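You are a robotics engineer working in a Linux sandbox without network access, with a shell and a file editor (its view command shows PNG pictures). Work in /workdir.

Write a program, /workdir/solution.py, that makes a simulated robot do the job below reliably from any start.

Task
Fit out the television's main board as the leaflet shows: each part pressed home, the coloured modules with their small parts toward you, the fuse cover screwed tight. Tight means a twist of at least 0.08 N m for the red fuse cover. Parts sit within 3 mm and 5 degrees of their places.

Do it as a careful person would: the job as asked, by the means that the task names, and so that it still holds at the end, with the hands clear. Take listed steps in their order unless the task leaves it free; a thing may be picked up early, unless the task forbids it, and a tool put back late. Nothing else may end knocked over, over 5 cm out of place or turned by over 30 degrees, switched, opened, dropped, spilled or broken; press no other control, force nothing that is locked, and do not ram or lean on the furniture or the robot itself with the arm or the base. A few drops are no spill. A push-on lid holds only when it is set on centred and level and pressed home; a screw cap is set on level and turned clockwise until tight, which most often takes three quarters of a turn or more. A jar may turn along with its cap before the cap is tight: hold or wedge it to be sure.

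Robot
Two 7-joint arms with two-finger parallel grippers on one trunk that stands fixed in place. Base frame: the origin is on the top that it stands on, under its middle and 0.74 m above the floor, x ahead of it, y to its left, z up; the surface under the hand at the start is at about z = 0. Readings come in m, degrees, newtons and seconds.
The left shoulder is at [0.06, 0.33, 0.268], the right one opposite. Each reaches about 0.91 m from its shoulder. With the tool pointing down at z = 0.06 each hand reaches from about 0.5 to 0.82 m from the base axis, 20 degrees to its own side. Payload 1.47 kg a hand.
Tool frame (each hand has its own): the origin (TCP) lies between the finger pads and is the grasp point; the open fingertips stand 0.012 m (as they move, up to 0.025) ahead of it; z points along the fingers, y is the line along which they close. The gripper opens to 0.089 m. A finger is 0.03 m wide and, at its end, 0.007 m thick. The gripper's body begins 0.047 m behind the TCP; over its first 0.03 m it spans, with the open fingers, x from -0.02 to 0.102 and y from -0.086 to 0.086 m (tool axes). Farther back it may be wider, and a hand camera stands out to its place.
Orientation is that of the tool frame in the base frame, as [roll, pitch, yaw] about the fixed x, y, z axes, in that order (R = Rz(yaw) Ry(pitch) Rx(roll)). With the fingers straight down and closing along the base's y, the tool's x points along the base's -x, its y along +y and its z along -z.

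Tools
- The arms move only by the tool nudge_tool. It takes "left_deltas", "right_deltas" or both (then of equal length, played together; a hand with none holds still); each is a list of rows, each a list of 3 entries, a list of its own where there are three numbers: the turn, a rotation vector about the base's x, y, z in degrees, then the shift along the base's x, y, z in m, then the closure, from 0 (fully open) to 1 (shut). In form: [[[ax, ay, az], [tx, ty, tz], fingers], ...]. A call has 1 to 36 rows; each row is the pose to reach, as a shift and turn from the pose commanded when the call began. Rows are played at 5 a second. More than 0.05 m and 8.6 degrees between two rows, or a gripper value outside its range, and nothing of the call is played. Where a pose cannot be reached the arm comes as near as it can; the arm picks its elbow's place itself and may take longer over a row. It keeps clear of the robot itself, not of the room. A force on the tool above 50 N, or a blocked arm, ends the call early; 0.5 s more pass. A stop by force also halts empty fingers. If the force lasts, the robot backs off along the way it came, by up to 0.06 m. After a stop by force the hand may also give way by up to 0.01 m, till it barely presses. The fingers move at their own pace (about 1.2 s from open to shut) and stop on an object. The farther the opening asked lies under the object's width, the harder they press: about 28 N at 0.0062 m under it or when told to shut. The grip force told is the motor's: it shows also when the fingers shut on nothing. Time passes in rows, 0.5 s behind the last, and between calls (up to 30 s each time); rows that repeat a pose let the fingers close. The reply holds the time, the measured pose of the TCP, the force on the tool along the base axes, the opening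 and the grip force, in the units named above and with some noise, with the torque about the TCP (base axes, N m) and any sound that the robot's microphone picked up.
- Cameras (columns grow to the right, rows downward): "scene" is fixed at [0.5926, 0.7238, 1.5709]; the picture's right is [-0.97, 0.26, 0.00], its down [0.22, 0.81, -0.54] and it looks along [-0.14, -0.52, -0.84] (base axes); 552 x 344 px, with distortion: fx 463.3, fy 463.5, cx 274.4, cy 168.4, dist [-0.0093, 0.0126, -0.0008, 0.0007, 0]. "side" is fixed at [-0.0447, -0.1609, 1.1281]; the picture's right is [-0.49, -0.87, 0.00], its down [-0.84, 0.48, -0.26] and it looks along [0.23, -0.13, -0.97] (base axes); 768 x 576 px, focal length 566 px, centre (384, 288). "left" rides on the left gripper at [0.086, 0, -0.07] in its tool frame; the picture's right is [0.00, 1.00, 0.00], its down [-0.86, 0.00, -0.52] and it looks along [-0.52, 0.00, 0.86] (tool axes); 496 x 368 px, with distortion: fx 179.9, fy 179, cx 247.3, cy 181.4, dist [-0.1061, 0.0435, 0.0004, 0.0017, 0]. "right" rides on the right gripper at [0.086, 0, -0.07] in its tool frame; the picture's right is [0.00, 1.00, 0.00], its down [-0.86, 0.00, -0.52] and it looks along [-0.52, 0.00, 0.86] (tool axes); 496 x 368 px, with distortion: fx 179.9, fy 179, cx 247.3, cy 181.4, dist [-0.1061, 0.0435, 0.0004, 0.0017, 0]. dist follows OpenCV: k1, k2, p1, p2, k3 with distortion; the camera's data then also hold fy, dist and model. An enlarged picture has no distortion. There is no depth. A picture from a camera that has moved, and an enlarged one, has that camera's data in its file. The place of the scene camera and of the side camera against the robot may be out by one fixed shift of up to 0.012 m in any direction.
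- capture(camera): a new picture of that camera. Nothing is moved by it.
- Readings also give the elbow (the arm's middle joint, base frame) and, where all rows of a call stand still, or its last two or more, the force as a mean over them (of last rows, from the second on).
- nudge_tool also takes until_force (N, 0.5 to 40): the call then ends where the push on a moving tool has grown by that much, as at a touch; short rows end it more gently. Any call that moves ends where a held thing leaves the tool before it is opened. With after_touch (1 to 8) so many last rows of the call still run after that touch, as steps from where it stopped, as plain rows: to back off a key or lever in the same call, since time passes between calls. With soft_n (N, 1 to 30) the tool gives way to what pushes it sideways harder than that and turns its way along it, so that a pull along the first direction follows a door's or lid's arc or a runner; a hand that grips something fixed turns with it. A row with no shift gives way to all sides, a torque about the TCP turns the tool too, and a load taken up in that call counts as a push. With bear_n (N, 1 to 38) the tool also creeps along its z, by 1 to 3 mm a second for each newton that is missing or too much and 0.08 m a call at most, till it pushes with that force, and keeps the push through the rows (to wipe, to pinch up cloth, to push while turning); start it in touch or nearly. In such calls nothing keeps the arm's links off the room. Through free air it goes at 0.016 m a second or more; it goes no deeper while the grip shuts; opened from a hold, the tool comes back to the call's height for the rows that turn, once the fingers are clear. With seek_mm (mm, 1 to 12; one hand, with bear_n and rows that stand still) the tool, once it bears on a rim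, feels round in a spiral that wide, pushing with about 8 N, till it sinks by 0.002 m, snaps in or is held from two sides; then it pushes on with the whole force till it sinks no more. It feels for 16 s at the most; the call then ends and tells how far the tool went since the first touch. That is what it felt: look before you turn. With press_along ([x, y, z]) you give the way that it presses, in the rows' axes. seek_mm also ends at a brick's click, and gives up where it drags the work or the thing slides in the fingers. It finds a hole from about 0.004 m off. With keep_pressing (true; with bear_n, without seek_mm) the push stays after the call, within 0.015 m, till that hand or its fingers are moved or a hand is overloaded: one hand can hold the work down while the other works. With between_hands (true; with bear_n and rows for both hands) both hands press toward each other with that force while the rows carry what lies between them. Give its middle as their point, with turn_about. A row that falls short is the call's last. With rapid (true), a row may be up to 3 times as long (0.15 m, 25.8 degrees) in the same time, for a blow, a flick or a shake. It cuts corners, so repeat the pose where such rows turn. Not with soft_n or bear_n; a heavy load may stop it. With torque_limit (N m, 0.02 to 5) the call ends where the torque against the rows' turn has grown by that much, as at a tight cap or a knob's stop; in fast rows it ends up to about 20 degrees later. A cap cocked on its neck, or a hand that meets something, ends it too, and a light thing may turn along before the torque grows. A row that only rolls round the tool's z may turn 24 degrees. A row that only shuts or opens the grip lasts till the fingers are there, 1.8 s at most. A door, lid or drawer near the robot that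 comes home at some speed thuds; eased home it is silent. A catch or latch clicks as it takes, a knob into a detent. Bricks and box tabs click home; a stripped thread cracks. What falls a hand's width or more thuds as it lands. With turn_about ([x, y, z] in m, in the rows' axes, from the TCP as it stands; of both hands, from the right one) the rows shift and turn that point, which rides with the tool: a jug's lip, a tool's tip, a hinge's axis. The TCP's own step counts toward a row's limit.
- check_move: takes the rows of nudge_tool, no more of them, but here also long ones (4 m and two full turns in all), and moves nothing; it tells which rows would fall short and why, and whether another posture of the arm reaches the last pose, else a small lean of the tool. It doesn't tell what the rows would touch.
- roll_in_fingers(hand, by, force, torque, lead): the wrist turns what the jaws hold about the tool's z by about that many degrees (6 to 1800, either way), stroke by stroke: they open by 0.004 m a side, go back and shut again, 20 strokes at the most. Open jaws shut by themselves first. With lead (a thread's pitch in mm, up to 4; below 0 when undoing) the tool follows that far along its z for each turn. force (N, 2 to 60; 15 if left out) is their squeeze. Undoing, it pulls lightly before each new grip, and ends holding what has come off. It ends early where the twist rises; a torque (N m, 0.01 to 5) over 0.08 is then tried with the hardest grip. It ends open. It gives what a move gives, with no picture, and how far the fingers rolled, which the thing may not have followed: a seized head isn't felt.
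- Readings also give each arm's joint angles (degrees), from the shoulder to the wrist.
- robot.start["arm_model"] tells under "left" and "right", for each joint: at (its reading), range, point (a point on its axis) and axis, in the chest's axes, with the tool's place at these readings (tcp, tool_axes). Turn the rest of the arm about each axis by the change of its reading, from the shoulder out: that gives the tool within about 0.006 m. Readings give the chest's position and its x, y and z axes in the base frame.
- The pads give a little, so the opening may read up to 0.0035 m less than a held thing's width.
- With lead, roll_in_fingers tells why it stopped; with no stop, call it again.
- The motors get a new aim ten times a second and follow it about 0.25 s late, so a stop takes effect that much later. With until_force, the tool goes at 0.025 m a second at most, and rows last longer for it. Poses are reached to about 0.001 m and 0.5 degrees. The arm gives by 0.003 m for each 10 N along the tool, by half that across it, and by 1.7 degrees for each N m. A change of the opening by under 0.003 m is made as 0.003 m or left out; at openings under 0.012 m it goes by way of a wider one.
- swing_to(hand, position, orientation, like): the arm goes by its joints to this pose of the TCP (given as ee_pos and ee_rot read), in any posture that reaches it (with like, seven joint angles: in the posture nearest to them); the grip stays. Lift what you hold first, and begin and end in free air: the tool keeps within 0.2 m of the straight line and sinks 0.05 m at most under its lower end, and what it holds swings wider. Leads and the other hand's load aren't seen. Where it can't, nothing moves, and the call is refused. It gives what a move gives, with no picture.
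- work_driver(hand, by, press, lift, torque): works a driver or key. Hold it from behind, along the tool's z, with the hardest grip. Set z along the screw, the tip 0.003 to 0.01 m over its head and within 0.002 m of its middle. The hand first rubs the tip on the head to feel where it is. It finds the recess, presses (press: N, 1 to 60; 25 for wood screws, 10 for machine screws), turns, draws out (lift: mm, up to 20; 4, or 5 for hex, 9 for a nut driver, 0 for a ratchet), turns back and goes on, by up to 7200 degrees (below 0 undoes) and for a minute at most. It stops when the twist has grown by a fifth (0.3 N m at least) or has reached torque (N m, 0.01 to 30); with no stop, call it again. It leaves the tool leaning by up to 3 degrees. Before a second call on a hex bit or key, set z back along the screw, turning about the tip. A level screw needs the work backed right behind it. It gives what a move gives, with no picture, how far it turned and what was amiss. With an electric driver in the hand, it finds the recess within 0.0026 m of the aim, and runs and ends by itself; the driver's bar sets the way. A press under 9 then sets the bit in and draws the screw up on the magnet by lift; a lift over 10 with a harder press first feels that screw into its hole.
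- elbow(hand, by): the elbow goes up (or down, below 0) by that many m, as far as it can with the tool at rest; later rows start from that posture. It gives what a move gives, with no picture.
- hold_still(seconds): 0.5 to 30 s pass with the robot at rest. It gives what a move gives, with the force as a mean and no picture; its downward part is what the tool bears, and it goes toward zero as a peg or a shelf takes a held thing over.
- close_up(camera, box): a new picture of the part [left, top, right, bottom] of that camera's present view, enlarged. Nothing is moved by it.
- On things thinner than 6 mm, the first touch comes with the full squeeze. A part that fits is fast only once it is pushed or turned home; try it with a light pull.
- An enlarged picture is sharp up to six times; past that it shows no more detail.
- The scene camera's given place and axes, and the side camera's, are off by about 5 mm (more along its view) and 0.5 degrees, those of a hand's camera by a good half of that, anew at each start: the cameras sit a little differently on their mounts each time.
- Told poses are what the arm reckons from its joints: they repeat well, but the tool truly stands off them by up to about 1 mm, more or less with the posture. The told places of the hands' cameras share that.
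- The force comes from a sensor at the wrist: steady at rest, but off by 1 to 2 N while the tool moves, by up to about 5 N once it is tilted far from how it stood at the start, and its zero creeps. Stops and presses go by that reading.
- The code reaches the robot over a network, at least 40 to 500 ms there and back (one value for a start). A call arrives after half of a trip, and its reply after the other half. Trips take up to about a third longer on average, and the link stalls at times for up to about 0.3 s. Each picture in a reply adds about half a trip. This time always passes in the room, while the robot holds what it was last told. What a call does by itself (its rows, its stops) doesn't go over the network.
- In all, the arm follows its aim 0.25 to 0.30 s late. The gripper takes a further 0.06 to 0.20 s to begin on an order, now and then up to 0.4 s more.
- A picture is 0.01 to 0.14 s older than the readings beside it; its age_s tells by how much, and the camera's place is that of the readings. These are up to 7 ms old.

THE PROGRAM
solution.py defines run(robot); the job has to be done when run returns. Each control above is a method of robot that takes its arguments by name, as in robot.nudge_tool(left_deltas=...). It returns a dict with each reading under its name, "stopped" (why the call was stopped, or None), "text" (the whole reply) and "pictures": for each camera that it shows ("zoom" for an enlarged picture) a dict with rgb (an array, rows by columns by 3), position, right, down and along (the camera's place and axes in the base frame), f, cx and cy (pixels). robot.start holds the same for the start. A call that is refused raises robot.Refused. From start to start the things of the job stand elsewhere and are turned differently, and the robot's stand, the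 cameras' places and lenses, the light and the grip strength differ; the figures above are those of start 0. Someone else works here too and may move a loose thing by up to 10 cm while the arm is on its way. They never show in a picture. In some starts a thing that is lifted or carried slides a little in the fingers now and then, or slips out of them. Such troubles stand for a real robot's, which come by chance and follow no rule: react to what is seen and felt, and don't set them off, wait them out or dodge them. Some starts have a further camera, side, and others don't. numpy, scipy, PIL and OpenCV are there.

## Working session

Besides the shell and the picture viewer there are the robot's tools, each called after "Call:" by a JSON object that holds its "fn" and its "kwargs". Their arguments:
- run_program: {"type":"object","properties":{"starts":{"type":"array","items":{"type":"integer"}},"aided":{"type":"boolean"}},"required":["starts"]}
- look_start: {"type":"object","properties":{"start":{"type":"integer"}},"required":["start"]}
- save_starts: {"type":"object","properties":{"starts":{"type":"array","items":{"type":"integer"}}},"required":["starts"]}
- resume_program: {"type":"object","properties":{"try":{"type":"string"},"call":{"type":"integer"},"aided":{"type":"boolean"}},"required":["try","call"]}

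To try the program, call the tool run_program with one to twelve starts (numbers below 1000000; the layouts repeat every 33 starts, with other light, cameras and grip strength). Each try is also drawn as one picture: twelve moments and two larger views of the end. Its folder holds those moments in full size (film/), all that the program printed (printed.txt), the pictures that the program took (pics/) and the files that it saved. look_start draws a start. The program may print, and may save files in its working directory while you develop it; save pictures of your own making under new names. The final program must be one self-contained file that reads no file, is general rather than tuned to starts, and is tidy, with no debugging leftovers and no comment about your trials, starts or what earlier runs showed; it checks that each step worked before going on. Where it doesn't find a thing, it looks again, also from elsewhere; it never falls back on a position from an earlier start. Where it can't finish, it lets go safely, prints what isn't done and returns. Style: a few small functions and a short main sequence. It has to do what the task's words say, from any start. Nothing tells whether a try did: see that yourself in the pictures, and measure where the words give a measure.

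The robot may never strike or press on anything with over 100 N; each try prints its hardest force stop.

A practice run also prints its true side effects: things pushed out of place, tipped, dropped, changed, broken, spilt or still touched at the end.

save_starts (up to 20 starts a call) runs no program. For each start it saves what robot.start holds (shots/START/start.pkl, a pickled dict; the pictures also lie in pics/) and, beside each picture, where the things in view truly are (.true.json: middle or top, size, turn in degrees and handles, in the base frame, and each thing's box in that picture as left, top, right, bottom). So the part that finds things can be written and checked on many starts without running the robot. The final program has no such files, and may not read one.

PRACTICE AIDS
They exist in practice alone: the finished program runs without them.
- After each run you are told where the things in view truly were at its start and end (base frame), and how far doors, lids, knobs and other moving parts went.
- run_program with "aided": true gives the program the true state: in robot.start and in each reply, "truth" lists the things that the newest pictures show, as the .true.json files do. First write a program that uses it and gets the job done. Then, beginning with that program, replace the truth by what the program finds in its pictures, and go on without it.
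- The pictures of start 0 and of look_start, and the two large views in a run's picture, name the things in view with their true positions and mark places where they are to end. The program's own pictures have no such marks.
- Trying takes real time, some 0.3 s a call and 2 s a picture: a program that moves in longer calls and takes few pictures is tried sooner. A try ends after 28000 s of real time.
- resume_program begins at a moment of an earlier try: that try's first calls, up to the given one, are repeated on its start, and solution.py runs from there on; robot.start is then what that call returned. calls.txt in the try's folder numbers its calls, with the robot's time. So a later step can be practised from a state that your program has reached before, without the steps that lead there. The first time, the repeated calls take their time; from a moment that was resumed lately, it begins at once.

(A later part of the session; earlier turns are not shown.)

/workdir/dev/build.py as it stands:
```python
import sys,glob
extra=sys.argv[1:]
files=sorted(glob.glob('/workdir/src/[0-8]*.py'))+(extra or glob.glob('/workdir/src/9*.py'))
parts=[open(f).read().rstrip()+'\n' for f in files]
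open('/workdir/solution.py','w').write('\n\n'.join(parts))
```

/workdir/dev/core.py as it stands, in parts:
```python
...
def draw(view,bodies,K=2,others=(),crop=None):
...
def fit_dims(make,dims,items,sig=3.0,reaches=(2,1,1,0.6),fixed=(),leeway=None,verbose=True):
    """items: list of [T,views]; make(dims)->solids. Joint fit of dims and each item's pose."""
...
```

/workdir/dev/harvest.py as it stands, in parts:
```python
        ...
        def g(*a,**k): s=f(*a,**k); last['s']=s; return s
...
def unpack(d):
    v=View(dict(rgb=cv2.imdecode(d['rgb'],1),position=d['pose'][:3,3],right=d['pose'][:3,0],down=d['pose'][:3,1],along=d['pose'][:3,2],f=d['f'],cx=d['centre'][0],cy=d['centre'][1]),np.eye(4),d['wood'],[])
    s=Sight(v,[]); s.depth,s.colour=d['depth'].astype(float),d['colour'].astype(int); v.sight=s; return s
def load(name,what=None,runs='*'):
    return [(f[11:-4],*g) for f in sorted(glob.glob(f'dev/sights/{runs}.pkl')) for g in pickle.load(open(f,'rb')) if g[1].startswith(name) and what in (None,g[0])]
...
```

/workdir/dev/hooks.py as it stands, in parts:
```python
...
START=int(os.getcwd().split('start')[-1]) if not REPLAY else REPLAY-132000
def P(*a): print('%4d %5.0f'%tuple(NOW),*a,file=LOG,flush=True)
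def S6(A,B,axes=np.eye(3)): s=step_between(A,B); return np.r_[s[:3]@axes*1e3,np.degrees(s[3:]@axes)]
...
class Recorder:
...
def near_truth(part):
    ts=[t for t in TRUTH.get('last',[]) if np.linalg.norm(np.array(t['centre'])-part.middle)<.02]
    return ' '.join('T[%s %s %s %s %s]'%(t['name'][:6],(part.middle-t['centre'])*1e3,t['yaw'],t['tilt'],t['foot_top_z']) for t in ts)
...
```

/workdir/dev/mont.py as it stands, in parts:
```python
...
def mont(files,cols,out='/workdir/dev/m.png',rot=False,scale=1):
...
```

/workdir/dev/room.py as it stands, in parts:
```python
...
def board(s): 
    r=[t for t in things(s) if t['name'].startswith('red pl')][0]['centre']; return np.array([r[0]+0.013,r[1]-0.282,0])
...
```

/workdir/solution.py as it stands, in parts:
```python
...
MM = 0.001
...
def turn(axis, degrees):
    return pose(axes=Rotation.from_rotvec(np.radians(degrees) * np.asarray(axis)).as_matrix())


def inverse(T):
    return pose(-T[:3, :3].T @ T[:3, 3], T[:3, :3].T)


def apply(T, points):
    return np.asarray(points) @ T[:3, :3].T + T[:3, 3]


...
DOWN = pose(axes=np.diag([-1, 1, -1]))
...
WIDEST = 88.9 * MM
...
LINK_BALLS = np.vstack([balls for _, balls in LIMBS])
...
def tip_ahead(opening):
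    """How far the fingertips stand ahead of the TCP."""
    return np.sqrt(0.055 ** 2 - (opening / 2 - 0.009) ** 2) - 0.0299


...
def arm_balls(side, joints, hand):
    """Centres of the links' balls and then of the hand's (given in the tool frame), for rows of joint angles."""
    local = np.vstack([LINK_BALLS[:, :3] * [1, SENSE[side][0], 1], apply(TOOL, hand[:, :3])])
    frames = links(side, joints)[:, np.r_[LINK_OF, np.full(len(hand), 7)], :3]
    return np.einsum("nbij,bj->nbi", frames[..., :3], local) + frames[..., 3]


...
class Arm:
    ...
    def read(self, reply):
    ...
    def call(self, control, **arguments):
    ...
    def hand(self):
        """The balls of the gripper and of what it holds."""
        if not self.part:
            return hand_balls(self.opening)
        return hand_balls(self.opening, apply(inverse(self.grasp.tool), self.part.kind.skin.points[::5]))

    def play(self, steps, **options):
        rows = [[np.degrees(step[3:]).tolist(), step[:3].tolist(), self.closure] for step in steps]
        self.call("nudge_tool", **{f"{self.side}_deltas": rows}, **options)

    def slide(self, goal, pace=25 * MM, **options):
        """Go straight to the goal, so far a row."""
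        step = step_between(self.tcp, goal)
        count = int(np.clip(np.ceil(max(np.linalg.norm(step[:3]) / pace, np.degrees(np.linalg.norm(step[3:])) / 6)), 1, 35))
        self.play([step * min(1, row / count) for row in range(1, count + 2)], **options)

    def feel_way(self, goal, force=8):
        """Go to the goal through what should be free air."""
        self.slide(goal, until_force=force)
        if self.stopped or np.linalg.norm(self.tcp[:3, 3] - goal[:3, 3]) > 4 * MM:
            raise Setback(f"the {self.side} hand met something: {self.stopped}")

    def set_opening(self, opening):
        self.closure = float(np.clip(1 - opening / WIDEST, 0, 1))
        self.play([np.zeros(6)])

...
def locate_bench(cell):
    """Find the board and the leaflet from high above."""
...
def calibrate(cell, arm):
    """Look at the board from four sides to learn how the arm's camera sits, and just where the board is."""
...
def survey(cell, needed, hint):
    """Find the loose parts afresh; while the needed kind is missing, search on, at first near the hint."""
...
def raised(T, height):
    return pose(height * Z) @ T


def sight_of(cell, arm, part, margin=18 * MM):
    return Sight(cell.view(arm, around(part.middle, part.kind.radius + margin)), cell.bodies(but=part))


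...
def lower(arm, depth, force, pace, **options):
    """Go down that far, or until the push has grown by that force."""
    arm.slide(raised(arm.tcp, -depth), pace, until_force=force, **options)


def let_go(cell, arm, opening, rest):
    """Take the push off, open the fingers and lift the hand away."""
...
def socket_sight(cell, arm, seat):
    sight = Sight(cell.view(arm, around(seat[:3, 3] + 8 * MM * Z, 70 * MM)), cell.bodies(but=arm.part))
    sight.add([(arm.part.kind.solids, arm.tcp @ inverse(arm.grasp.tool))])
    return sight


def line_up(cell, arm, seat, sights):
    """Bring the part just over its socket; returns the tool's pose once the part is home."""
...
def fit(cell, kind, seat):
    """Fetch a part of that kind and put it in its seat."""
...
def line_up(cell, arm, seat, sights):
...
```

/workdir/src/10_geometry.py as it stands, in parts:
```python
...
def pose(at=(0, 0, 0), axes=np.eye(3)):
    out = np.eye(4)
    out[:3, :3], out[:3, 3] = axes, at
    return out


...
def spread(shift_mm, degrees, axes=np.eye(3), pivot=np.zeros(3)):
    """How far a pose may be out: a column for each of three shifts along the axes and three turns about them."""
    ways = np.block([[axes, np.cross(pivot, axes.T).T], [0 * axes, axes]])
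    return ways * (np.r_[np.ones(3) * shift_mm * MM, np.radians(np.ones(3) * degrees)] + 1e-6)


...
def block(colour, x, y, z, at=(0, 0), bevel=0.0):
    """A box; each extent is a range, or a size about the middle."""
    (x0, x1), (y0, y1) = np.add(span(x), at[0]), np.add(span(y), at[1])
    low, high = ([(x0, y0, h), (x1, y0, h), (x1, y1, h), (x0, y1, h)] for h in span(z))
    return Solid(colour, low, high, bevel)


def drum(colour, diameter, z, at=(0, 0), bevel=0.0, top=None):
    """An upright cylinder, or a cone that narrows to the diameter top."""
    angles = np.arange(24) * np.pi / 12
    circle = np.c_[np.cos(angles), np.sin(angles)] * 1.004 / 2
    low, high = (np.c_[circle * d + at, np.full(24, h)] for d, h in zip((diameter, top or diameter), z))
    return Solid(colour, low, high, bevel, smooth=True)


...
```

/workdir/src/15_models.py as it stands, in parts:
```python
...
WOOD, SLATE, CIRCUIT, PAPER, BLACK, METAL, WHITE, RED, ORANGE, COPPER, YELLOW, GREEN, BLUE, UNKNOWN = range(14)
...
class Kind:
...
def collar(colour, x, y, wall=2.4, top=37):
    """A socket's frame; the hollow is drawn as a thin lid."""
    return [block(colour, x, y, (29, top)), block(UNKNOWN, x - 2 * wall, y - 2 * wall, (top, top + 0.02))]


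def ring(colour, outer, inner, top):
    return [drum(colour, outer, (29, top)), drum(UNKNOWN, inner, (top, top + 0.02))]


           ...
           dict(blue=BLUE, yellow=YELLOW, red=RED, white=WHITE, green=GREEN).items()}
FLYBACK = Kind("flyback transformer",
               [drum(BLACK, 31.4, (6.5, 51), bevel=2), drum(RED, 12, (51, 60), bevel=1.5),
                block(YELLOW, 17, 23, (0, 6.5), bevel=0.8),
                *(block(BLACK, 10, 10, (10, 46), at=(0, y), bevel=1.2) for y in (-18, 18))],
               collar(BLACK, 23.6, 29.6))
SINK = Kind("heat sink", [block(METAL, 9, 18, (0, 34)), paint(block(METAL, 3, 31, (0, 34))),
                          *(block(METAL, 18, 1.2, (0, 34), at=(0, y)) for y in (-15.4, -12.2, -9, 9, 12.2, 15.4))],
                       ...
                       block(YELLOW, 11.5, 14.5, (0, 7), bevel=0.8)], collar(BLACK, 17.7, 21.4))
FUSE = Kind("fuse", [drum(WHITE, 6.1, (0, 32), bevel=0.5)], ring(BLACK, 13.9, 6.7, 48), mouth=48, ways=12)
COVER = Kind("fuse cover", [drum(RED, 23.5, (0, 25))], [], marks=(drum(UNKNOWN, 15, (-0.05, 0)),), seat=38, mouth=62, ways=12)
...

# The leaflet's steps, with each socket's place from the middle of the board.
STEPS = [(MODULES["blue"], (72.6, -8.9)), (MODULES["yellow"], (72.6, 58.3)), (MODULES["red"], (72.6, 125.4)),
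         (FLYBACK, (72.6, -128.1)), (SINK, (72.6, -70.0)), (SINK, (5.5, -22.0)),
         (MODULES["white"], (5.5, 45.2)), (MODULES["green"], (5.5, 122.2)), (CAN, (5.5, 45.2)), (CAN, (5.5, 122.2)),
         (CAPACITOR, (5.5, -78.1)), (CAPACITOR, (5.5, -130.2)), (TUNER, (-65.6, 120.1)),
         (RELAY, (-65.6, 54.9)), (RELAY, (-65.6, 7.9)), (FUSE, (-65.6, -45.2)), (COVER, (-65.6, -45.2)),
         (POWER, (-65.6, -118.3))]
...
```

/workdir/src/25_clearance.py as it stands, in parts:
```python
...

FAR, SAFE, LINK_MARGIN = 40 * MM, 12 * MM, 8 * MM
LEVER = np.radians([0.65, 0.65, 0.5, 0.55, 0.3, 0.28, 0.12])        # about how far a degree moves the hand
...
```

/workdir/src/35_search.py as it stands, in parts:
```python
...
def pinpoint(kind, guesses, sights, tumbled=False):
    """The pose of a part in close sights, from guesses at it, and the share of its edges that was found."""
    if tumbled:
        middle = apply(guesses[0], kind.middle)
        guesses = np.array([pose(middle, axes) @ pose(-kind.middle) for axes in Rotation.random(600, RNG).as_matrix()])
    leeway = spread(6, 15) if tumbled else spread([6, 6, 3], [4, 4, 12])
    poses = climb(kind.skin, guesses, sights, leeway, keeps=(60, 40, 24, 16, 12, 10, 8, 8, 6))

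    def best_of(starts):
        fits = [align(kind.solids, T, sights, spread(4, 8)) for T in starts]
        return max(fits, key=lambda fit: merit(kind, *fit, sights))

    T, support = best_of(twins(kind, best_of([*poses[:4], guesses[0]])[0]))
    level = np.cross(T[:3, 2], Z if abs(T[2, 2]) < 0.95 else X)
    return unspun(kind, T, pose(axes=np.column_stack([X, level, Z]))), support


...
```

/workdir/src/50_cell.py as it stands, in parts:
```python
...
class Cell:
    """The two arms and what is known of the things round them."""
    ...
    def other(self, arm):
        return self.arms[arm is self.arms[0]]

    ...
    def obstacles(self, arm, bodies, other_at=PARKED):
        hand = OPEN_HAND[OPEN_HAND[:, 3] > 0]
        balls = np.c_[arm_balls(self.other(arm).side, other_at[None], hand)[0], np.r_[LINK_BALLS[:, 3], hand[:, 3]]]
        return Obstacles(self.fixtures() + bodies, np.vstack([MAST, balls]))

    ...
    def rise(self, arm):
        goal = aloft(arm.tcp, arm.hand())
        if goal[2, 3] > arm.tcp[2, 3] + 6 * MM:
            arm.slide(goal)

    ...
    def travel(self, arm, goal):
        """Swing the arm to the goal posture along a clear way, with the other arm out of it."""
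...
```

View /workdir/dev/m.png

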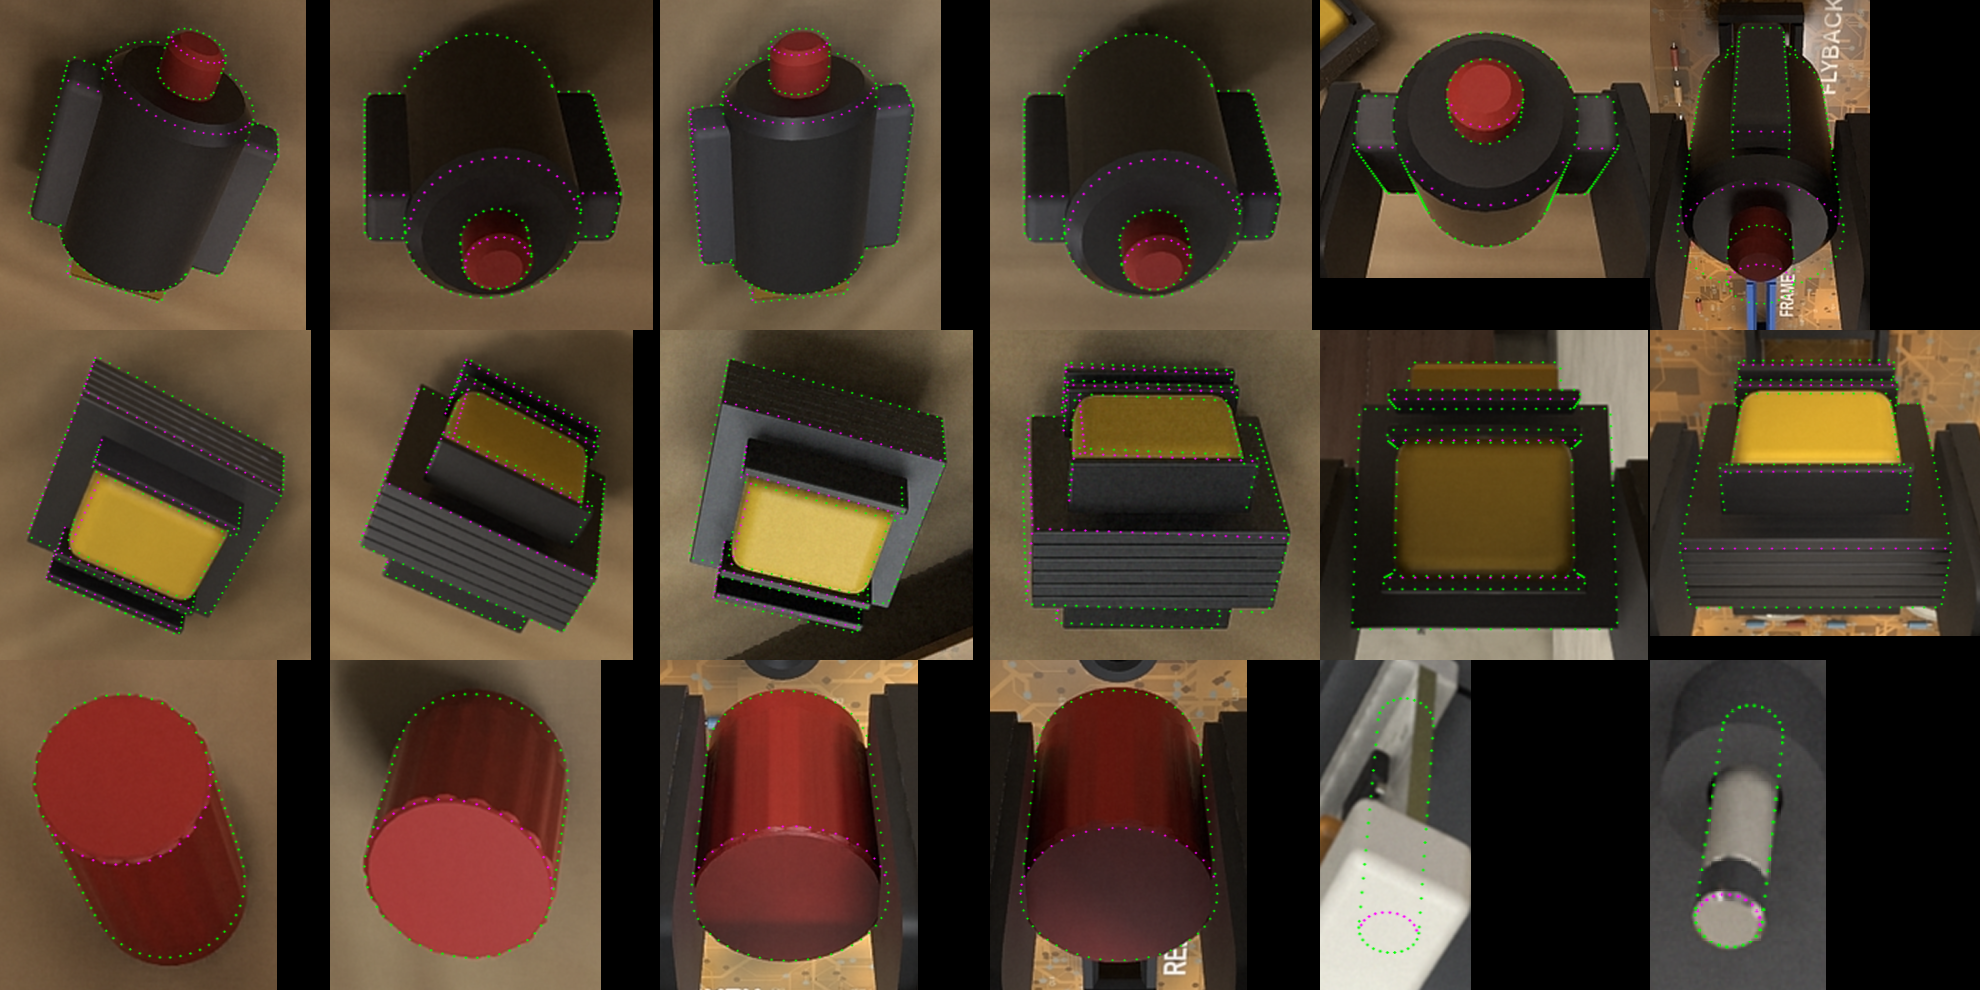

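```bash
cd /workdir && export OMP_NUM_THREADS=1 OPENBLAS_NUM_THREADS=1; cat > dev/t16.py <<'E'
from harvest import *
def items(name,ok=lambda g:True):
    return [[g[3],[unpack(d).view for d in g[5]]] for g in load(name,'free') if g[2]==name and len(g[5])>1 and g[4]>.4 and ok(g)]
def flat(it,z):
    for i in it:
        T=i[0]; i[0]=pose([*T[:2,3],z])
    return it
it=flat(items('fuse cover'),0); print(len(it))
fit_dims(lambda d:[drum(RED,d['d'],(0,d['h']))],dict(d=23.5,h=27),it,leeway=spread([5,5,.6],[.1,.1,.1])); print([i[0][2,3]*1e3 for i in it])
it=items('flyback transformer'); print(len(it))
mk=lambda d:[drum(BLACK,d['d'],(d['z0'],d['z1'])),drum(BLACK,d['d'],(d['z1'],d['z2']),top=d['dt']),drum(RED,d['n'],(d['z2'],d['z3'])),drum(RED,d['n'],(d['z3'],60),top=d['nt']),
  block(YELLOW,17,23,(0,d['z0']),bevel=.8),*(block(BLACK,d['wx'],10,(d['w0'],d['w1']),at=(0,y*d['wy']),bevel=1.2) for y in (-1,1))]
D=fit_dims(mk,dict(d=31,z0=6.5,z1=48.5,z2=51,dt=26,n=12,z3=58.5,nt=9,wx=10,w0=10,w1=46,wy=18),it,leeway=spread(2,2))
ims=[draw(v,[(mk(D),T)],K=2,crop=30) for T,vs in it for v in vs][:6]
it=items('power transformer'); print(len(it))
mk=lambda d:[block(BLACK,d['cx'],d['cy'],(d['c0'],45)),block(YELLOW,d['yx'],d['yy'],(d['f1'],d['f2']),bevel=3),block(YELLOW,20.5,26.5,(0,6.5),bevel=.8),
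   block(BLACK,d['bx'],d['by'],(6.5,d['b1'])),*(block(BLACK,d['fx'],d['fy'],z) for z in ((d['f0'],d['f1']),(d['f2'],d['f3'])))]
D=fit_dims(mk,dict(cx=16,cy=44,c0=8,yx=35,yy=28.6,f0=13,f1=14.7,f2=36,f3=37.7,fx=36,fy=31,bx=36,by=31,b1=8),it,leeway=spread(2,2))
ims+=[draw(v,[(mk(D),T)],K=2,crop=30) for T,vs in it for v in vs][:6]
mont([cv2.resize(im,None,fx=330/max(im.shape),fy=330/max(im.shape),interpolation=cv2.INTER_AREA) for im in ims],6)
E
python3 dev/t16.py
```

```text
4
support 0.61 d=23.19 h=27.05
[np.float64(0.4266708486087155), np.float64(0.8747389294666298), np.float64(1.04590093519908), np.float64(0.29098452734850205)]
4
support 0.63 d=32.04 z0=7.75 z1=47.78 z2=51.03 dt=25.98 n=12.07 z3=57.97 nt=8.03 wx=10.59 w0=9.99 w1=45.63 wy=17.95
3
support 0.63 cx=16.39 cy=43.84 c0=6.93 yx=35.58 yy=28.83 f0=12.68 f1=14.40 f2=37.26 f3=39.10 fx=35.48 fy=31.60 bx=34.94 by=31.29 b1=8.59
```

View /workdir/dev/m.png

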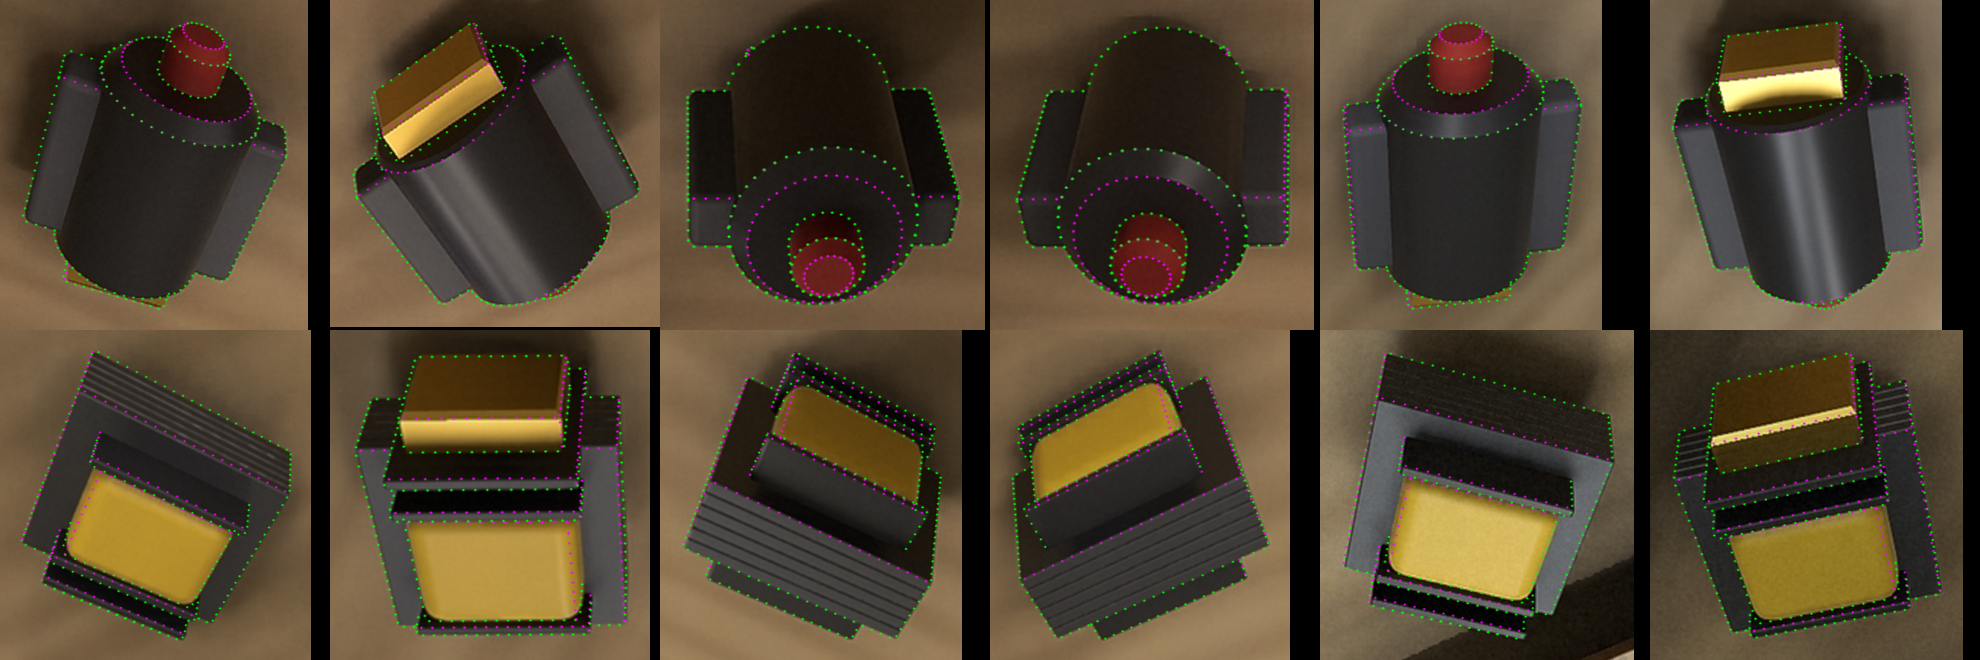

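```bash
cd /workdir && export OMP_NUM_THREADS=1 OPENBLAS_NUM_THREADS=1; grep -h -A12 '"long fuse' shots/0/pics/*.true.json shots/1/pics/*.true.json 2>/dev/null | tr -d ' \n' | head -c 600; echo; python3 - <<'E'
import re
p='src/15_models.py'; s=open(p).read()
a=s.index('FLYBACK = Kind'); b=s.index('SINK = Kind')
s=s[:a]+'''FLYBACK = Kind("flyback transformer",
               [drum(BLACK, 32, (7, 47.8)), drum(BLACK, 32, (47.8, 51), top=26), drum(RED, 12, (51, 58)),
                drum(RED, 12, (58, 60), top=8), block(YELLOW, 17, 23, (0, 7), bevel=0.8),
                *(block(BLACK, 10.5, 10, (10, 45.7), at=(0, y), bevel=1.2) for y in (-18, 18))],
               collar(BLACK, 23.6, 29.6))
'''+s[b:]
a=s.index('FUSE = Kind'); b=s.index('# The leaflet\'s steps')
s=s[:a]+'''FUSE = Kind("fuse", [drum(WHITE, 6, (6, 26)), *(drum(METAL, 6.3, z, bevel=0.5) for z in ((0, 6), (26, 32)))],
            ring(BLACK, 13.9, 6.7, 48), mouth=48, ways=12)
COVER = Kind("fuse cover", [drum(RED, 23.2, (0, 27.5))], [], marks=(drum(UNKNOWN, 15, (-0.05, 0)),),
             seat=41.5, mouth=62, ways=12)
POWER = Kind("power transformer",
             [block(BLACK, 16.3, 44, (7, 45)), block(YELLOW, 35.5, 28.8, (14.4, 37.3), bevel=3),
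              block(YELLOW, 20.5, 26.5, (0, 7), bevel=0.8),
              *(block(BLACK, 35.6, 31.5, z) for z in ((7, 8.6), (12.7, 14.4), (37.3, 39.1)))], collar(BLACK, 27.7, 33.7))

'''+s[b:]
open(p,'w').write(s)
p='src/35_search.py'; s=open(p).read()
s=s.replace('''    level = np.cross(T[:3, 2], Z if''','''    if kind is FUSE and T[2, 2] < 0:
        T = T @ pose(2 * kind.middle) @ turn(X, 180)
    level = np.cross(T[:3, 2], Z if''')
open(p,'w').write(s)
p='src/50_cell.py'; s=open(p).read()
s=s.replace('''        balls = np.c_[arm_balls(self.other(arm).side, other_at[None], hand)[0], np.r_[LINK_BALLS[:, 3], hand[:, 3]]]
''','''        radii = np.r_[LINK_BALLS[:, 3], hand[:, 3]] + ARMS_APART
        balls = np.c_[arm_balls(self.other(arm).side, other_at[None], hand)[0], radii]
''')
open(p,'w').write(s)
p='src/25_clearance.py'; s=open(p).read()
s=s.replace("FAR, SAFE, LINK_MARGIN = 40 * MM, 12 * MM, 8 * MM","FAR, SAFE, LINK_MARGIN, ARMS_APART = 40 * MM, 12 * MM, 8 * MM, 14 * MM")
open(p,'w').write(s)
E
cat > dev/s11.py <<'E'
PLANS=[[(0,'grip'),(1,'grip'),(2,'grip'),(15,'fuse'),(16,'cover')],
       [(0,'tip'),(1,'tip'),(6,'tip'),(8,'tip'),(15,'fuse'),(16,'cover')],
       [(0,'seek0'),(1,'seekx'),(2,'seeky'),(6,'offx'),(7,'offy')],
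       [(13,'tip'),(12,'tip')],[(3,'tip'),(17,'tip')],[(4,'grip'),(13,'grip')]]
MODE=[None]
def press(arm,rest,floor,limit):
    rows=[]
    while arm.force[2]-rest[2]<limit and arm.tcp[2,3]>floor:
        arm.play([np.r_[(arm.force-rest)[:2]*0.25*MM,-2*MM,0,0,0]]*3); f=arm.force-rest
        rows.append('%.1f,%.1f,%.1f:%.0f(%.0f,%.0f)%s'%(*((arm.tcp[:3,3]-REF[0])*1e3),f[2],f[0],f[1],' '+arm.heard if arm.heard else ''))
        if 'snap' in arm.heard: break
    P('press',' '.join(rows)); return 'snap' in arm.heard
REF=[None]
def ease(arm,rest):
    for _ in range(2):
        f=arm.force-rest; arm.play([np.r_[f*[.15,.15,.3]*MM,0,0,0]]*3); P('  ease',f,'->',arm.force-rest,(arm.tcp[:3,3]-REF[0])*1e3)
def insert(cell, arm, put):
    part=arm.part; kind=part.kind; mode=MODE[0]
    cell.travel(arm, put.joints)
    sights = [socket_sight(cell, arm, put.pose)]
    home = line_up(cell, arm, put.pose, sights); REF[0]=home[:3,3]
    off={'seekx':2.5*X,'seeky':2.5*Y,'offx':1.5*X,'offy':2*Y}.get(mode,0*X)*MM
    arm.play([np.r_[off,0,0,0]]*3); rest=arm.force
    lower(arm,arm.tcp[2,3]-home[2,3]+2*MM,2.5,2*MM); arm.play([np.zeros(6)]*2)
    if mode=='cover':
        press(arm,rest,home[2,3],3); arm.part=None
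        for i in range(4):
            z=arm.tcp[2,3]; r=arm.call("roll_in_fingers", hand=arm.side, by=1500, force=20, torque=0.14, lead=2); P('rolled',(arm.tcp[2,3]-z)*1e3,arm.opening,arm.force)
            if arm.stopped: break
        arm.part=part; let_go(cell,arm,put.opening,rest[2])
    else:
        if mode.startswith('seek'):
            arm.play([np.zeros(6)]*2,bear_n=10,seek_mm=4,press_along=[0,0,-1]); P('after seek',S6(home,arm.tcp),arm.force-rest)
        snapped=press(arm,rest,home[2,3]-3*MM,8 if mode=='tip' else 12 if mode=='fuse' else 38)
        ease(arm,rest); let_go(cell,arm,put.opening,arm.force[2])
        if not snapped:
            top=pose(apply(home@inverse(arm.grasp.tool),2*kind.middle)+Z*tip_ahead(0),(turn(Z,np.degrees(np.arctan2(-home[0,1],home[1,1])))@DOWN)[:3,:3]); REF[0]=top[:3,3]
            arm.set_opening(0); arm.feel_way(raised(top,20*MM)); P('   before tips',near_truth(part)); sight_of(cell,arm,part); arm.slide(raised(top,12*MM)); rest=arm.force
            lower(arm,16*MM,2.5,2*MM); arm.play([np.zeros(6)]*2)
            press(arm,rest,top[2,3]-3*MM,42 if mode!='fuse' else 25); ease(arm,rest); cell.rise(arm)
    part.pose,part.home=put.pose,True
    arm.set_opening(WIDEST); sight_of(cell,arm,part); P('RESULT',mode,near_truth(part))
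def run(robot):
    cell=Cell(Recorder(robot)); t0=time.time()
    try:
        locate_bench(cell)
        for a in cell.arms: calibrate(cell,a)
        survey(cell,STEPS[0][0],cell.board[:3,3])
        for i,MODE[0] in PLANS[START%6]:
            kind,at=STEPS[i]; P('==== STEP',i,kind.name,MODE)
            try: fit(cell,kind,cell.board@pose(np.r_[at,kind.seat]*MM))
            except Setback as e:
                for a in cell.arms:
                    if a.part: return
    except Exception: P(traceback.format_exc())
    finally: P('END wall %.0f cpu %.0f'%(time.time()-t0,time.process_time()))
E
python3 dev/build.py dev/hooks.py dev/s11.py && python3 -c "
import ast;ast.parse(open('solution.py').read())"
```

```text
{"time_s":0.0,"things":[{"name":"longfuse","centre":[0.237,-0.675,0.022],"size":[0.006,0.006,0.032],"yaw":-90.0,"tilt":0,"foot_top_z":[0.006,0.038]},{"name":"coppershieldcan","centre":[0.037,-0.096,0.027],"size":[0.055,0.025,0.055],"yaw":6.0,"tilt":0,"foot_top_z":[0.0,0.055]},{"name":"coppershieldcan","centre":[0.466,-0.112,0.027],"size":[0.055,0.025,0.055],"yaw":-21.0,"tilt":0,"foot_top_z":[0.0,0.055],"box":[212,141,233,176]},{"name":"redplug-inmodule","centre":[0.297,-0.008,0.032],"size":[0.046,0.012,0.049],"yaw":-90.0,"tilt":0,"foot_top_z":[0.007,0.056],"box":[263,67,293,76]},{"name":"yello
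```

Call:
{"fn": "run_program", "kwargs": {"starts": [12,13,14,15,16,17], "aided": true}}

```text
start 12: the program ran to its end; ended at 456 s after 271 calls; force stops 0; side effects: none; picture: runs/016_start12/film.png
truly, at the start (base frame, m): copper shield can middle [0.444, -0.1, 0.027], turned -49.0 degrees; copper shield can middle [0.439, 0.11, 0.027], turned 140.0 degrees; red plug-in module middle [0.297, 0.092, 0.032], turned -90.0 degrees; yellow plug-in module middle [0.237, 0.178, 0.032], turned -90.0 degrees; blue plug-in module middle [0.357, 0.178, 0.032], turned -90.0 degrees; green plug-in module middle [0.357, 0.092, 0.032], turned -90.0 degrees; white plug-in module middle [0.297, 0.178, 0.032], turned -90.0 degrees; tuner module middle [0.545, 0.16, 0.009], turned 12.0 degrees; orange relay middle [0.394, -0.45, 0.009], turned 132.0 degrees; orange relay middle [0.2, -0.392, 0.009], turned -81.0 degrees; flyback transformer middle [0.454, -0.234, 0.016], turned -59.0 degrees; power transformer middle [0.155, -0.491, 0.018], turned 142.0 degrees; smoothing capacitor middle [0.453, -0.456, 0.012], turned -89.0 degrees; smoothing capacitor middle [0.232, -0.635, 0.013], turned -85.0 degrees; heat sink middle [0.502, -0.615, 0.009], turned -176.0 degrees; heat sink middle [0.051, -0.587, 0.009], turned 146.0 degrees
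truly, at the end (base frame, m): copper shield can middle [0.444, -0.1, 0.027], turned -49.0 degrees; copper shield can middle [0.439, 0.11, 0.027], turned 140.0 degrees; red plug-in module middle [0.382, -0.065, 0.054], turned -91.0 degrees; yellow plug-in module middle [0.382, -0.132, 0.054], turned -90.0 degrees; blue plug-in module middle [0.382, -0.199, 0.054], turned -90.0 degrees; green plug-in module middle [0.357, 0.092, 0.032], turned -90.0 degrees; white plug-in module middle [0.297, 0.178, 0.032], turned -90.0 degrees; tuner module middle [0.545, 0.16, 0.009], turned 12.0 degrees; orange relay middle [0.394, -0.45, 0.009], turned 132.0 degrees; orange relay middle [0.2, -0.392, 0.009], turned -81.0 degrees; flyback transformer middle [0.454, -0.234, 0.016], turned -59.0 degrees; power transformer middle [0.155, -0.491, 0.018], turned 142.0 degrees; smoothing capacitor middle [0.453, -0.456, 0.012], turned -89.0 degrees; smoothing capacitor middle [0.232, -0.635, 0.013], turned -85.0 degrees; heat sink middle [0.502, -0.615, 0.009], turned -176.0 degrees; heat sink middle [0.051, -0.587, 0.009], turned 146.0 degrees

start 13: the program ran to its end; ended at 558 s after 330 calls; force stops 0; side effects: none; picture: runs/016_start13/film.png
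truly, at the start (base frame, m): long fuse middle [0.287, -0.375, 0.022], turned -90.0 degrees; copper shield can middle [0.507, 0.128, 0.027], turned 151.0 degrees; copper shield can middle [0.166, 0.367, 0.027], turned -42.0 degrees; red plug-in module middle [0.347, 0.292, 0.032], turned -90.0 degrees; yellow plug-in module middle [0.287, 0.378, 0.032], turned -90.0 degrees; blue plug-in module middle [0.407, 0.378, 0.032], turned -90.0 degrees; green plug-in module middle [0.407, 0.292, 0.032], turned -90.0 degrees; white plug-in module middle [0.347, 0.378, 0.032], turned -90.0 degrees; tuner module middle [0.492, 0.358, 0.009], turned 166.0 degrees; orange relay middle [0.502, -0.12, 0.009], turned -104.0 degrees; orange relay middle [0.519, -0.184, 0.009], turned 52.0 degrees; flyback transformer middle [0.456, -0.323, 0.016], turned 94.0 degrees; power transformer middle [0.352, -0.421, 0.022], turned 34.0 degrees; smoothing capacitor middle [0.494, 0.003, 0.012], turned -39.0 degrees; smoothing capacitor middle [0.623, -0.282, 0.012], turned 2.0 degrees; heat sink middle [0.531, -0.059, 0.009], turned -81.0 degrees
truly, at the end (base frame, m): long fuse middle [0.301, -0.022, 0.031], turned 68.0 degrees; copper shield can middle [0.331, 0.055, 0.044], turned -90.0 degrees; copper shield can middle [0.166, 0.367, 0.027], turned -42.0 degrees; red plug-in module middle [0.347, 0.292, 0.032], turned -90.0 degrees; yellow plug-in module middle [0.408, 0.052, 0.036], turned -83.0 degrees; blue plug-in module middle [0.432, 0.001, 0.054], turned -91.0 degrees; green plug-in module middle [0.407, 0.292, 0.032], turned -90.0 degrees; white plug-in module middle [0.387, 0.052, 0.041], turned -93.0 degrees; tuner module middle [0.492, 0.358, 0.009], turned 166.0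 degrees; orange relay middle [0.502, -0.12, 0.009], turned -104.0 degrees; orange relay middle [0.519, -0.184, 0.009], turned 52.0 degrees; flyback transformer middle [0.456, -0.323, 0.016], turned 94.0 degrees; power transformer middle [0.352, -0.421, 0.022], turned 34.0 degrees; smoothing capacitor middle [0.494, 0.003, 0.012], turned -39.0 degrees; smoothing capacitor middle [0.623, -0.282, 0.012], turned 2.0 degrees; heat sink middle [0.531, -0.059, 0.009], turned -81.0 degrees

start 14: the program ran to its end; ended at 480 s after 277 calls; force stops 0; side effects: none; picture: runs/016_start14/film.png
truly, at the start (base frame, m): long fuse middle [0.287, -0.425, 0.022], turned -90.0 degrees; copper shield can middle [0.55, 0.289, 0.027], turned 101.0 degrees; copper shield can middle [0.229, 0.209, 0.027], turned -143.0 degrees; red plug-in module middle [0.347, 0.242, 0.032], turned -90.0 degrees; yellow plug-in module middle [0.287, 0.328, 0.032], turned -90.0 degrees; blue plug-in module middle [0.407, 0.328, 0.032], turned -90.0 degrees; green plug-in module middle [0.407, 0.242, 0.032], turned -90.0 degrees; white plug-in module middle [0.347, 0.328, 0.032], turned -90.0 degrees; tuner module middle [0.507, 0.163, 0.009], turned 173.0 degrees; orange relay middle [0.543, -0.344, 0.009], turned 80.0 degrees; orange relay middle [0.2, -0.208, 0.009], turned -6.0 degrees; flyback transformer middle [0.187, -0.013, 0.016], turned 60.0 degrees; power transformer middle [0.639, -0.328, 0.018], turned 84.0 degrees; smoothing capacitor middle [0.504, -0.254, 0.012], turned 134.0 degrees; smoothing capacitor middle [0.54, -0.194, 0.012], turned -116.0 degrees; heat sink middle [0.169, -0.325, 0.009], turned -135.0 degrees
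truly, at the end (base frame, m): long fuse middle [0.287, -0.425, 0.022], turned -90.0 degrees; copper shield can middle [0.55, 0.289, 0.027], turned 101.0 degrees; copper shield can middle [0.229, 0.209, 0.027], turned -143.0 degrees; red plug-in module middle [0.431, 0.085, 0.054], turned -91.0 degrees; yellow plug-in module middle [0.432, 0.018, 0.054], turned -91.0 degrees; blue plug-in module middle [0.431, -0.049, 0.054], turned -90.0 degrees; green plug-in module middle [0.364, 0.081, 0.055], turned -89.0 degrees; white plug-in module middle [0.365, 0.006, 0.054], turned -90.0 degrees; tuner module middle [0.507, 0.163, 0.009], turned 173.0 degrees; orange relay middle [0.543, -0.344, 0.009], turned 80.0 degrees; orange relay middle [0.2, -0.208, 0.009], turned -6.0 degrees; flyback transformer middle [0.187, -0.013, 0.016], turned 60.0 degrees; power transformer middle [0.639, -0.328, 0.018], turned 84.0 degrees; smoothing capacitor middle [0.504, -0.254, 0.012], turned 134.0 degrees; smoothing capacitor middle [0.54, -0.194, 0.012], turned -116.0 degrees; heat sink middle [0.169, -0.325, 0.009], turned -135.0 degrees

start 15: the program ran to its end; ended at 301 s after 192 calls; force stops 0; side effects: none; picture: runs/016_start15/film.png
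truly, at the start (base frame, m): long fuse middle [0.287, -0.325, 0.022], turned -90.0 degrees; copper shield can middle [0.637, 0.424, 0.027], turned 64.0 degrees; copper shield can middle [0.529, 0.516, 0.027], turned 144.0 degrees; red plug-in module middle [0.347, 0.342, 0.032], turned -90.0 degrees; yellow plug-in module middle [0.287, 0.428, 0.032], turned -90.0 degrees; blue plug-in module middle [0.407, 0.428, 0.032], turned -90.0 degrees; green plug-in module middle [0.407, 0.342, 0.032], turned -90.0 degrees; white plug-in module middle [0.347, 0.428, 0.032], turned -90.0 degrees; tuner module middle [0.314, 0.333, 0.03], turned -90.0 degrees; orange relay middle [0.135, 0.0, 0.009], turned 26.0 degrees; orange relay middle [0.154, -0.267, 0.009], turned 32.0 degrees; flyback transformer middle [0.527, -0.067, 0.016], turned 135.0 degrees; power transformer middle [0.218, 0.093, 0.018], turned 149.0 degrees; smoothing capacitor middle [0.41, -0.469, 0.012], turned -53.0 degrees; smoothing capacitor middle [0.39, -0.415, 0.012], turned 99.0 degrees; heat sink middle [0.152, -0.11, 0.009], turned 141.0 degrees
truly, at the end (base frame, m): copper shield can middle [0.637, 0.424, 0.027], turned 64.0 degrees; copper shield can middle [0.529, 0.516, 0.027], turned 144.0 degrees; red plug-in module middle [0.347, 0.342, 0.032], turned -90.0 degrees; yellow plug-in module middle [0.287, 0.428, 0.032], turned -90.0 degrees; blue plug-in module middle [0.407, 0.428, 0.032], turned -90.0 degrees; green plug-in module middle [0.407, 0.342, 0.032], turned -90.0 degrees; white plug-in module middle [0.347, 0.428, 0.032], turned -90.0 degrees; tuner module middle [0.294, 0.18, 0.053], turned -90.0 degrees; orange relay middle [0.294, 0.115, 0.047], turned -90.0 degrees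; orange relay middle [0.154, -0.267, 0.009], turned 32.0 degrees; flyback transformer middle [0.527, -0.067, 0.016], turned 135.0 degrees; power transformer middle [0.218, 0.093, 0.018], turned 149.0 degrees; smoothing capacitor middle [0.41, -0.469, 0.012], turned -53.0 degrees; smoothing capacitor middle [0.39, -0.415, 0.012], turned 99.0 degrees; heat sink middle [0.152, -0.11, 0.009], turned 141.0 degrees; heat sink middle [0.511, 0.11, 0.009], turned 65.0 degrees

start 16: the program ran to its end; ended at 291 s after 168 calls; force stops 0; side effects: none; picture: runs/016_start16/film.png
truly, at the start (base frame, m): long fuse middle [0.287, -0.325, 0.022], turned -90.0 degrees; copper shield can middle [0.464, 0.287, 0.027], turned 130.0 degrees; copper shield can middle [0.554, 0.453, 0.027], turned 49.0 degrees; red plug-in module middle [0.347, 0.342, 0.032], turned -90.0 degrees; yellow plug-in module middle [0.287, 0.428, 0.032], turned -90.0 degrees; blue plug-in module middle [0.407, 0.428, 0.032], turned -90.0 degrees; green plug-in module middle [0.407, 0.342, 0.032], turned -90.0 degrees; white plug-in module middle [0.347, 0.428, 0.032], turned -90.0 degrees; tuner module middle [0.15, 0.227, 0.009], turned -138.0 degrees; orange relay middle [0.501, 0.008, 0.009], turned -157.0 degrees; orange relay middle [0.204, 0.065, 0.009], turned 124.0 degrees; flyback transformer middle [0.529, -0.155, 0.016], turned 35.0 degrees; power transformer middle [0.188, -0.351, 0.018], turned 166.0 degrees; smoothing capacitor middle [0.501, 0.145, 0.012], turned -55.0 degrees; smoothing capacitor middle [0.636, -0.254, 0.012], turned -176.0 degrees; heat sink middle [0.46, -0.246, 0.009], turned -123.0 degrees
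truly, at the end (base frame, m): long fuse middle [0.287, -0.325, 0.022], turned -90.0 degrees; copper shield can middle [0.464, 0.287, 0.027], turned 130.0 degrees; copper shield can middle [0.554, 0.453, 0.027], turned 49.0 degrees; red plug-in module middle [0.347, 0.342, 0.032], turned -90.0 degrees; yellow plug-in module middle [0.287, 0.428, 0.032], turned -90.0 degrees; blue plug-in module middle [0.407, 0.428, 0.032], turned -90.0 degrees; green plug-in module middle [0.407, 0.342, 0.032], turned -90.0 degrees; white plug-in module middle [0.347, 0.428, 0.032], turned -90.0 degrees; tuner module middle [0.15, 0.227, 0.009], turned -138.0 degrees; orange relay middle [0.501, 0.008, 0.009], turned -157.0 degrees; orange relay middle [0.204, 0.065, 0.009], turned 124.0 degrees; flyback transformer middle [0.433, -0.068, 0.06], turned 91.0 degrees; power transformer middle [0.087, -0.159, 0.023], turned -60.0 degrees; smoothing capacitor middle [0.501, 0.145, 0.012], turned -55.0 degrees; smoothing capacitor middle [0.636, -0.254, 0.012], turned -176.0 degrees; heat sink middle [0.46, -0.246, 0.009], turned -123.0 degrees

start 17: the program ran to its end; ended at 192 s after 105 calls; force stops 0; side effects: none; picture: runs/016_start17/film.png
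truly, at the start (base frame, m): long fuse middle [0.287, -0.325, 0.022], turned -90.0 degrees; copper shield can middle [0.5, 0.169, 0.027], turned 44.0 degrees; copper shield can middle [0.603, 0.306, 0.027], turned 145.0 degrees; red plug-in module middle [0.347, 0.342, 0.032], turned -90.0 degrees; yellow plug-in module middle [0.287, 0.428, 0.032], turned -90.0 degrees; blue plug-in module middle [0.407, 0.428, 0.032], turned -90.0 degrees; green plug-in module middle [0.407, 0.342, 0.032], turned -90.0 degrees; white plug-in module middle [0.347, 0.428, 0.032], turned -90.0 degrees; tuner module middle [0.149, 0.214, 0.009], turned -76.0 degrees; orange relay middle [0.487, 0.092, 0.009], turned -97.0 degrees; orange relay middle [0.493, -0.235, 0.009], turned -95.0 degrees; flyback transformer middle [0.188, -0.049, 0.016], turned -81.0 degrees; power transformer middle [0.131, -0.134, 0.018], turned 1.0 degrees; smoothing capacitor middle [0.413, -0.167, 0.012], turned -24.0 degrees; smoothing capacitor middle [0.381, -0.437, 0.012], turned -73.0 degrees; heat sink middle [0.296, -0.415, 0.009], turned -176.0 degrees
truly, at the end (base frame, m): long fuse middle [0.287, -0.325, 0.022], turned -90.0 degrees; copper shield can middle [0.5, 0.169, 0.027], turned 44.0 degrees; copper shield can middle [0.603, 0.306, 0.027], turned 145.0 degrees; red plug-in module middle [0.347, 0.342, 0.032], turned -90.0 degrees; yellow plug-in module middle [0.287, 0.428, 0.032], turned -90.0 degrees; blue plug-in module middle [0.407, 0.428, 0.032], turned -90.0 degrees; green plug-in module middle [0.407, 0.342, 0.032], turned -90.0 degrees; white plug-in module middle [0.347, 0.428, 0.032], turned -90.0 degrees; tuner module middle [0.149, 0.214, 0.009], turned -76.0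 degrees; orange relay middle [0.058, 0.191, 0.011], turned -150.0 degrees; orange relay middle [0.493, -0.235, 0.009], turned -95.0 degrees; flyback transformer middle [0.188, -0.049, 0.016], turned -81.0 degrees; power transformer middle [0.131, -0.134, 0.018], turned 1.0 degrees; smoothing capacitor middle [0.413, -0.167, 0.012], turned -24.0 degrees; smoothing capacitor middle [0.381, -0.437, 0.012], turned -73.0 degrees; heat sink middle [0.296, -0.415, 0.009], turned -176.0 degrees
```

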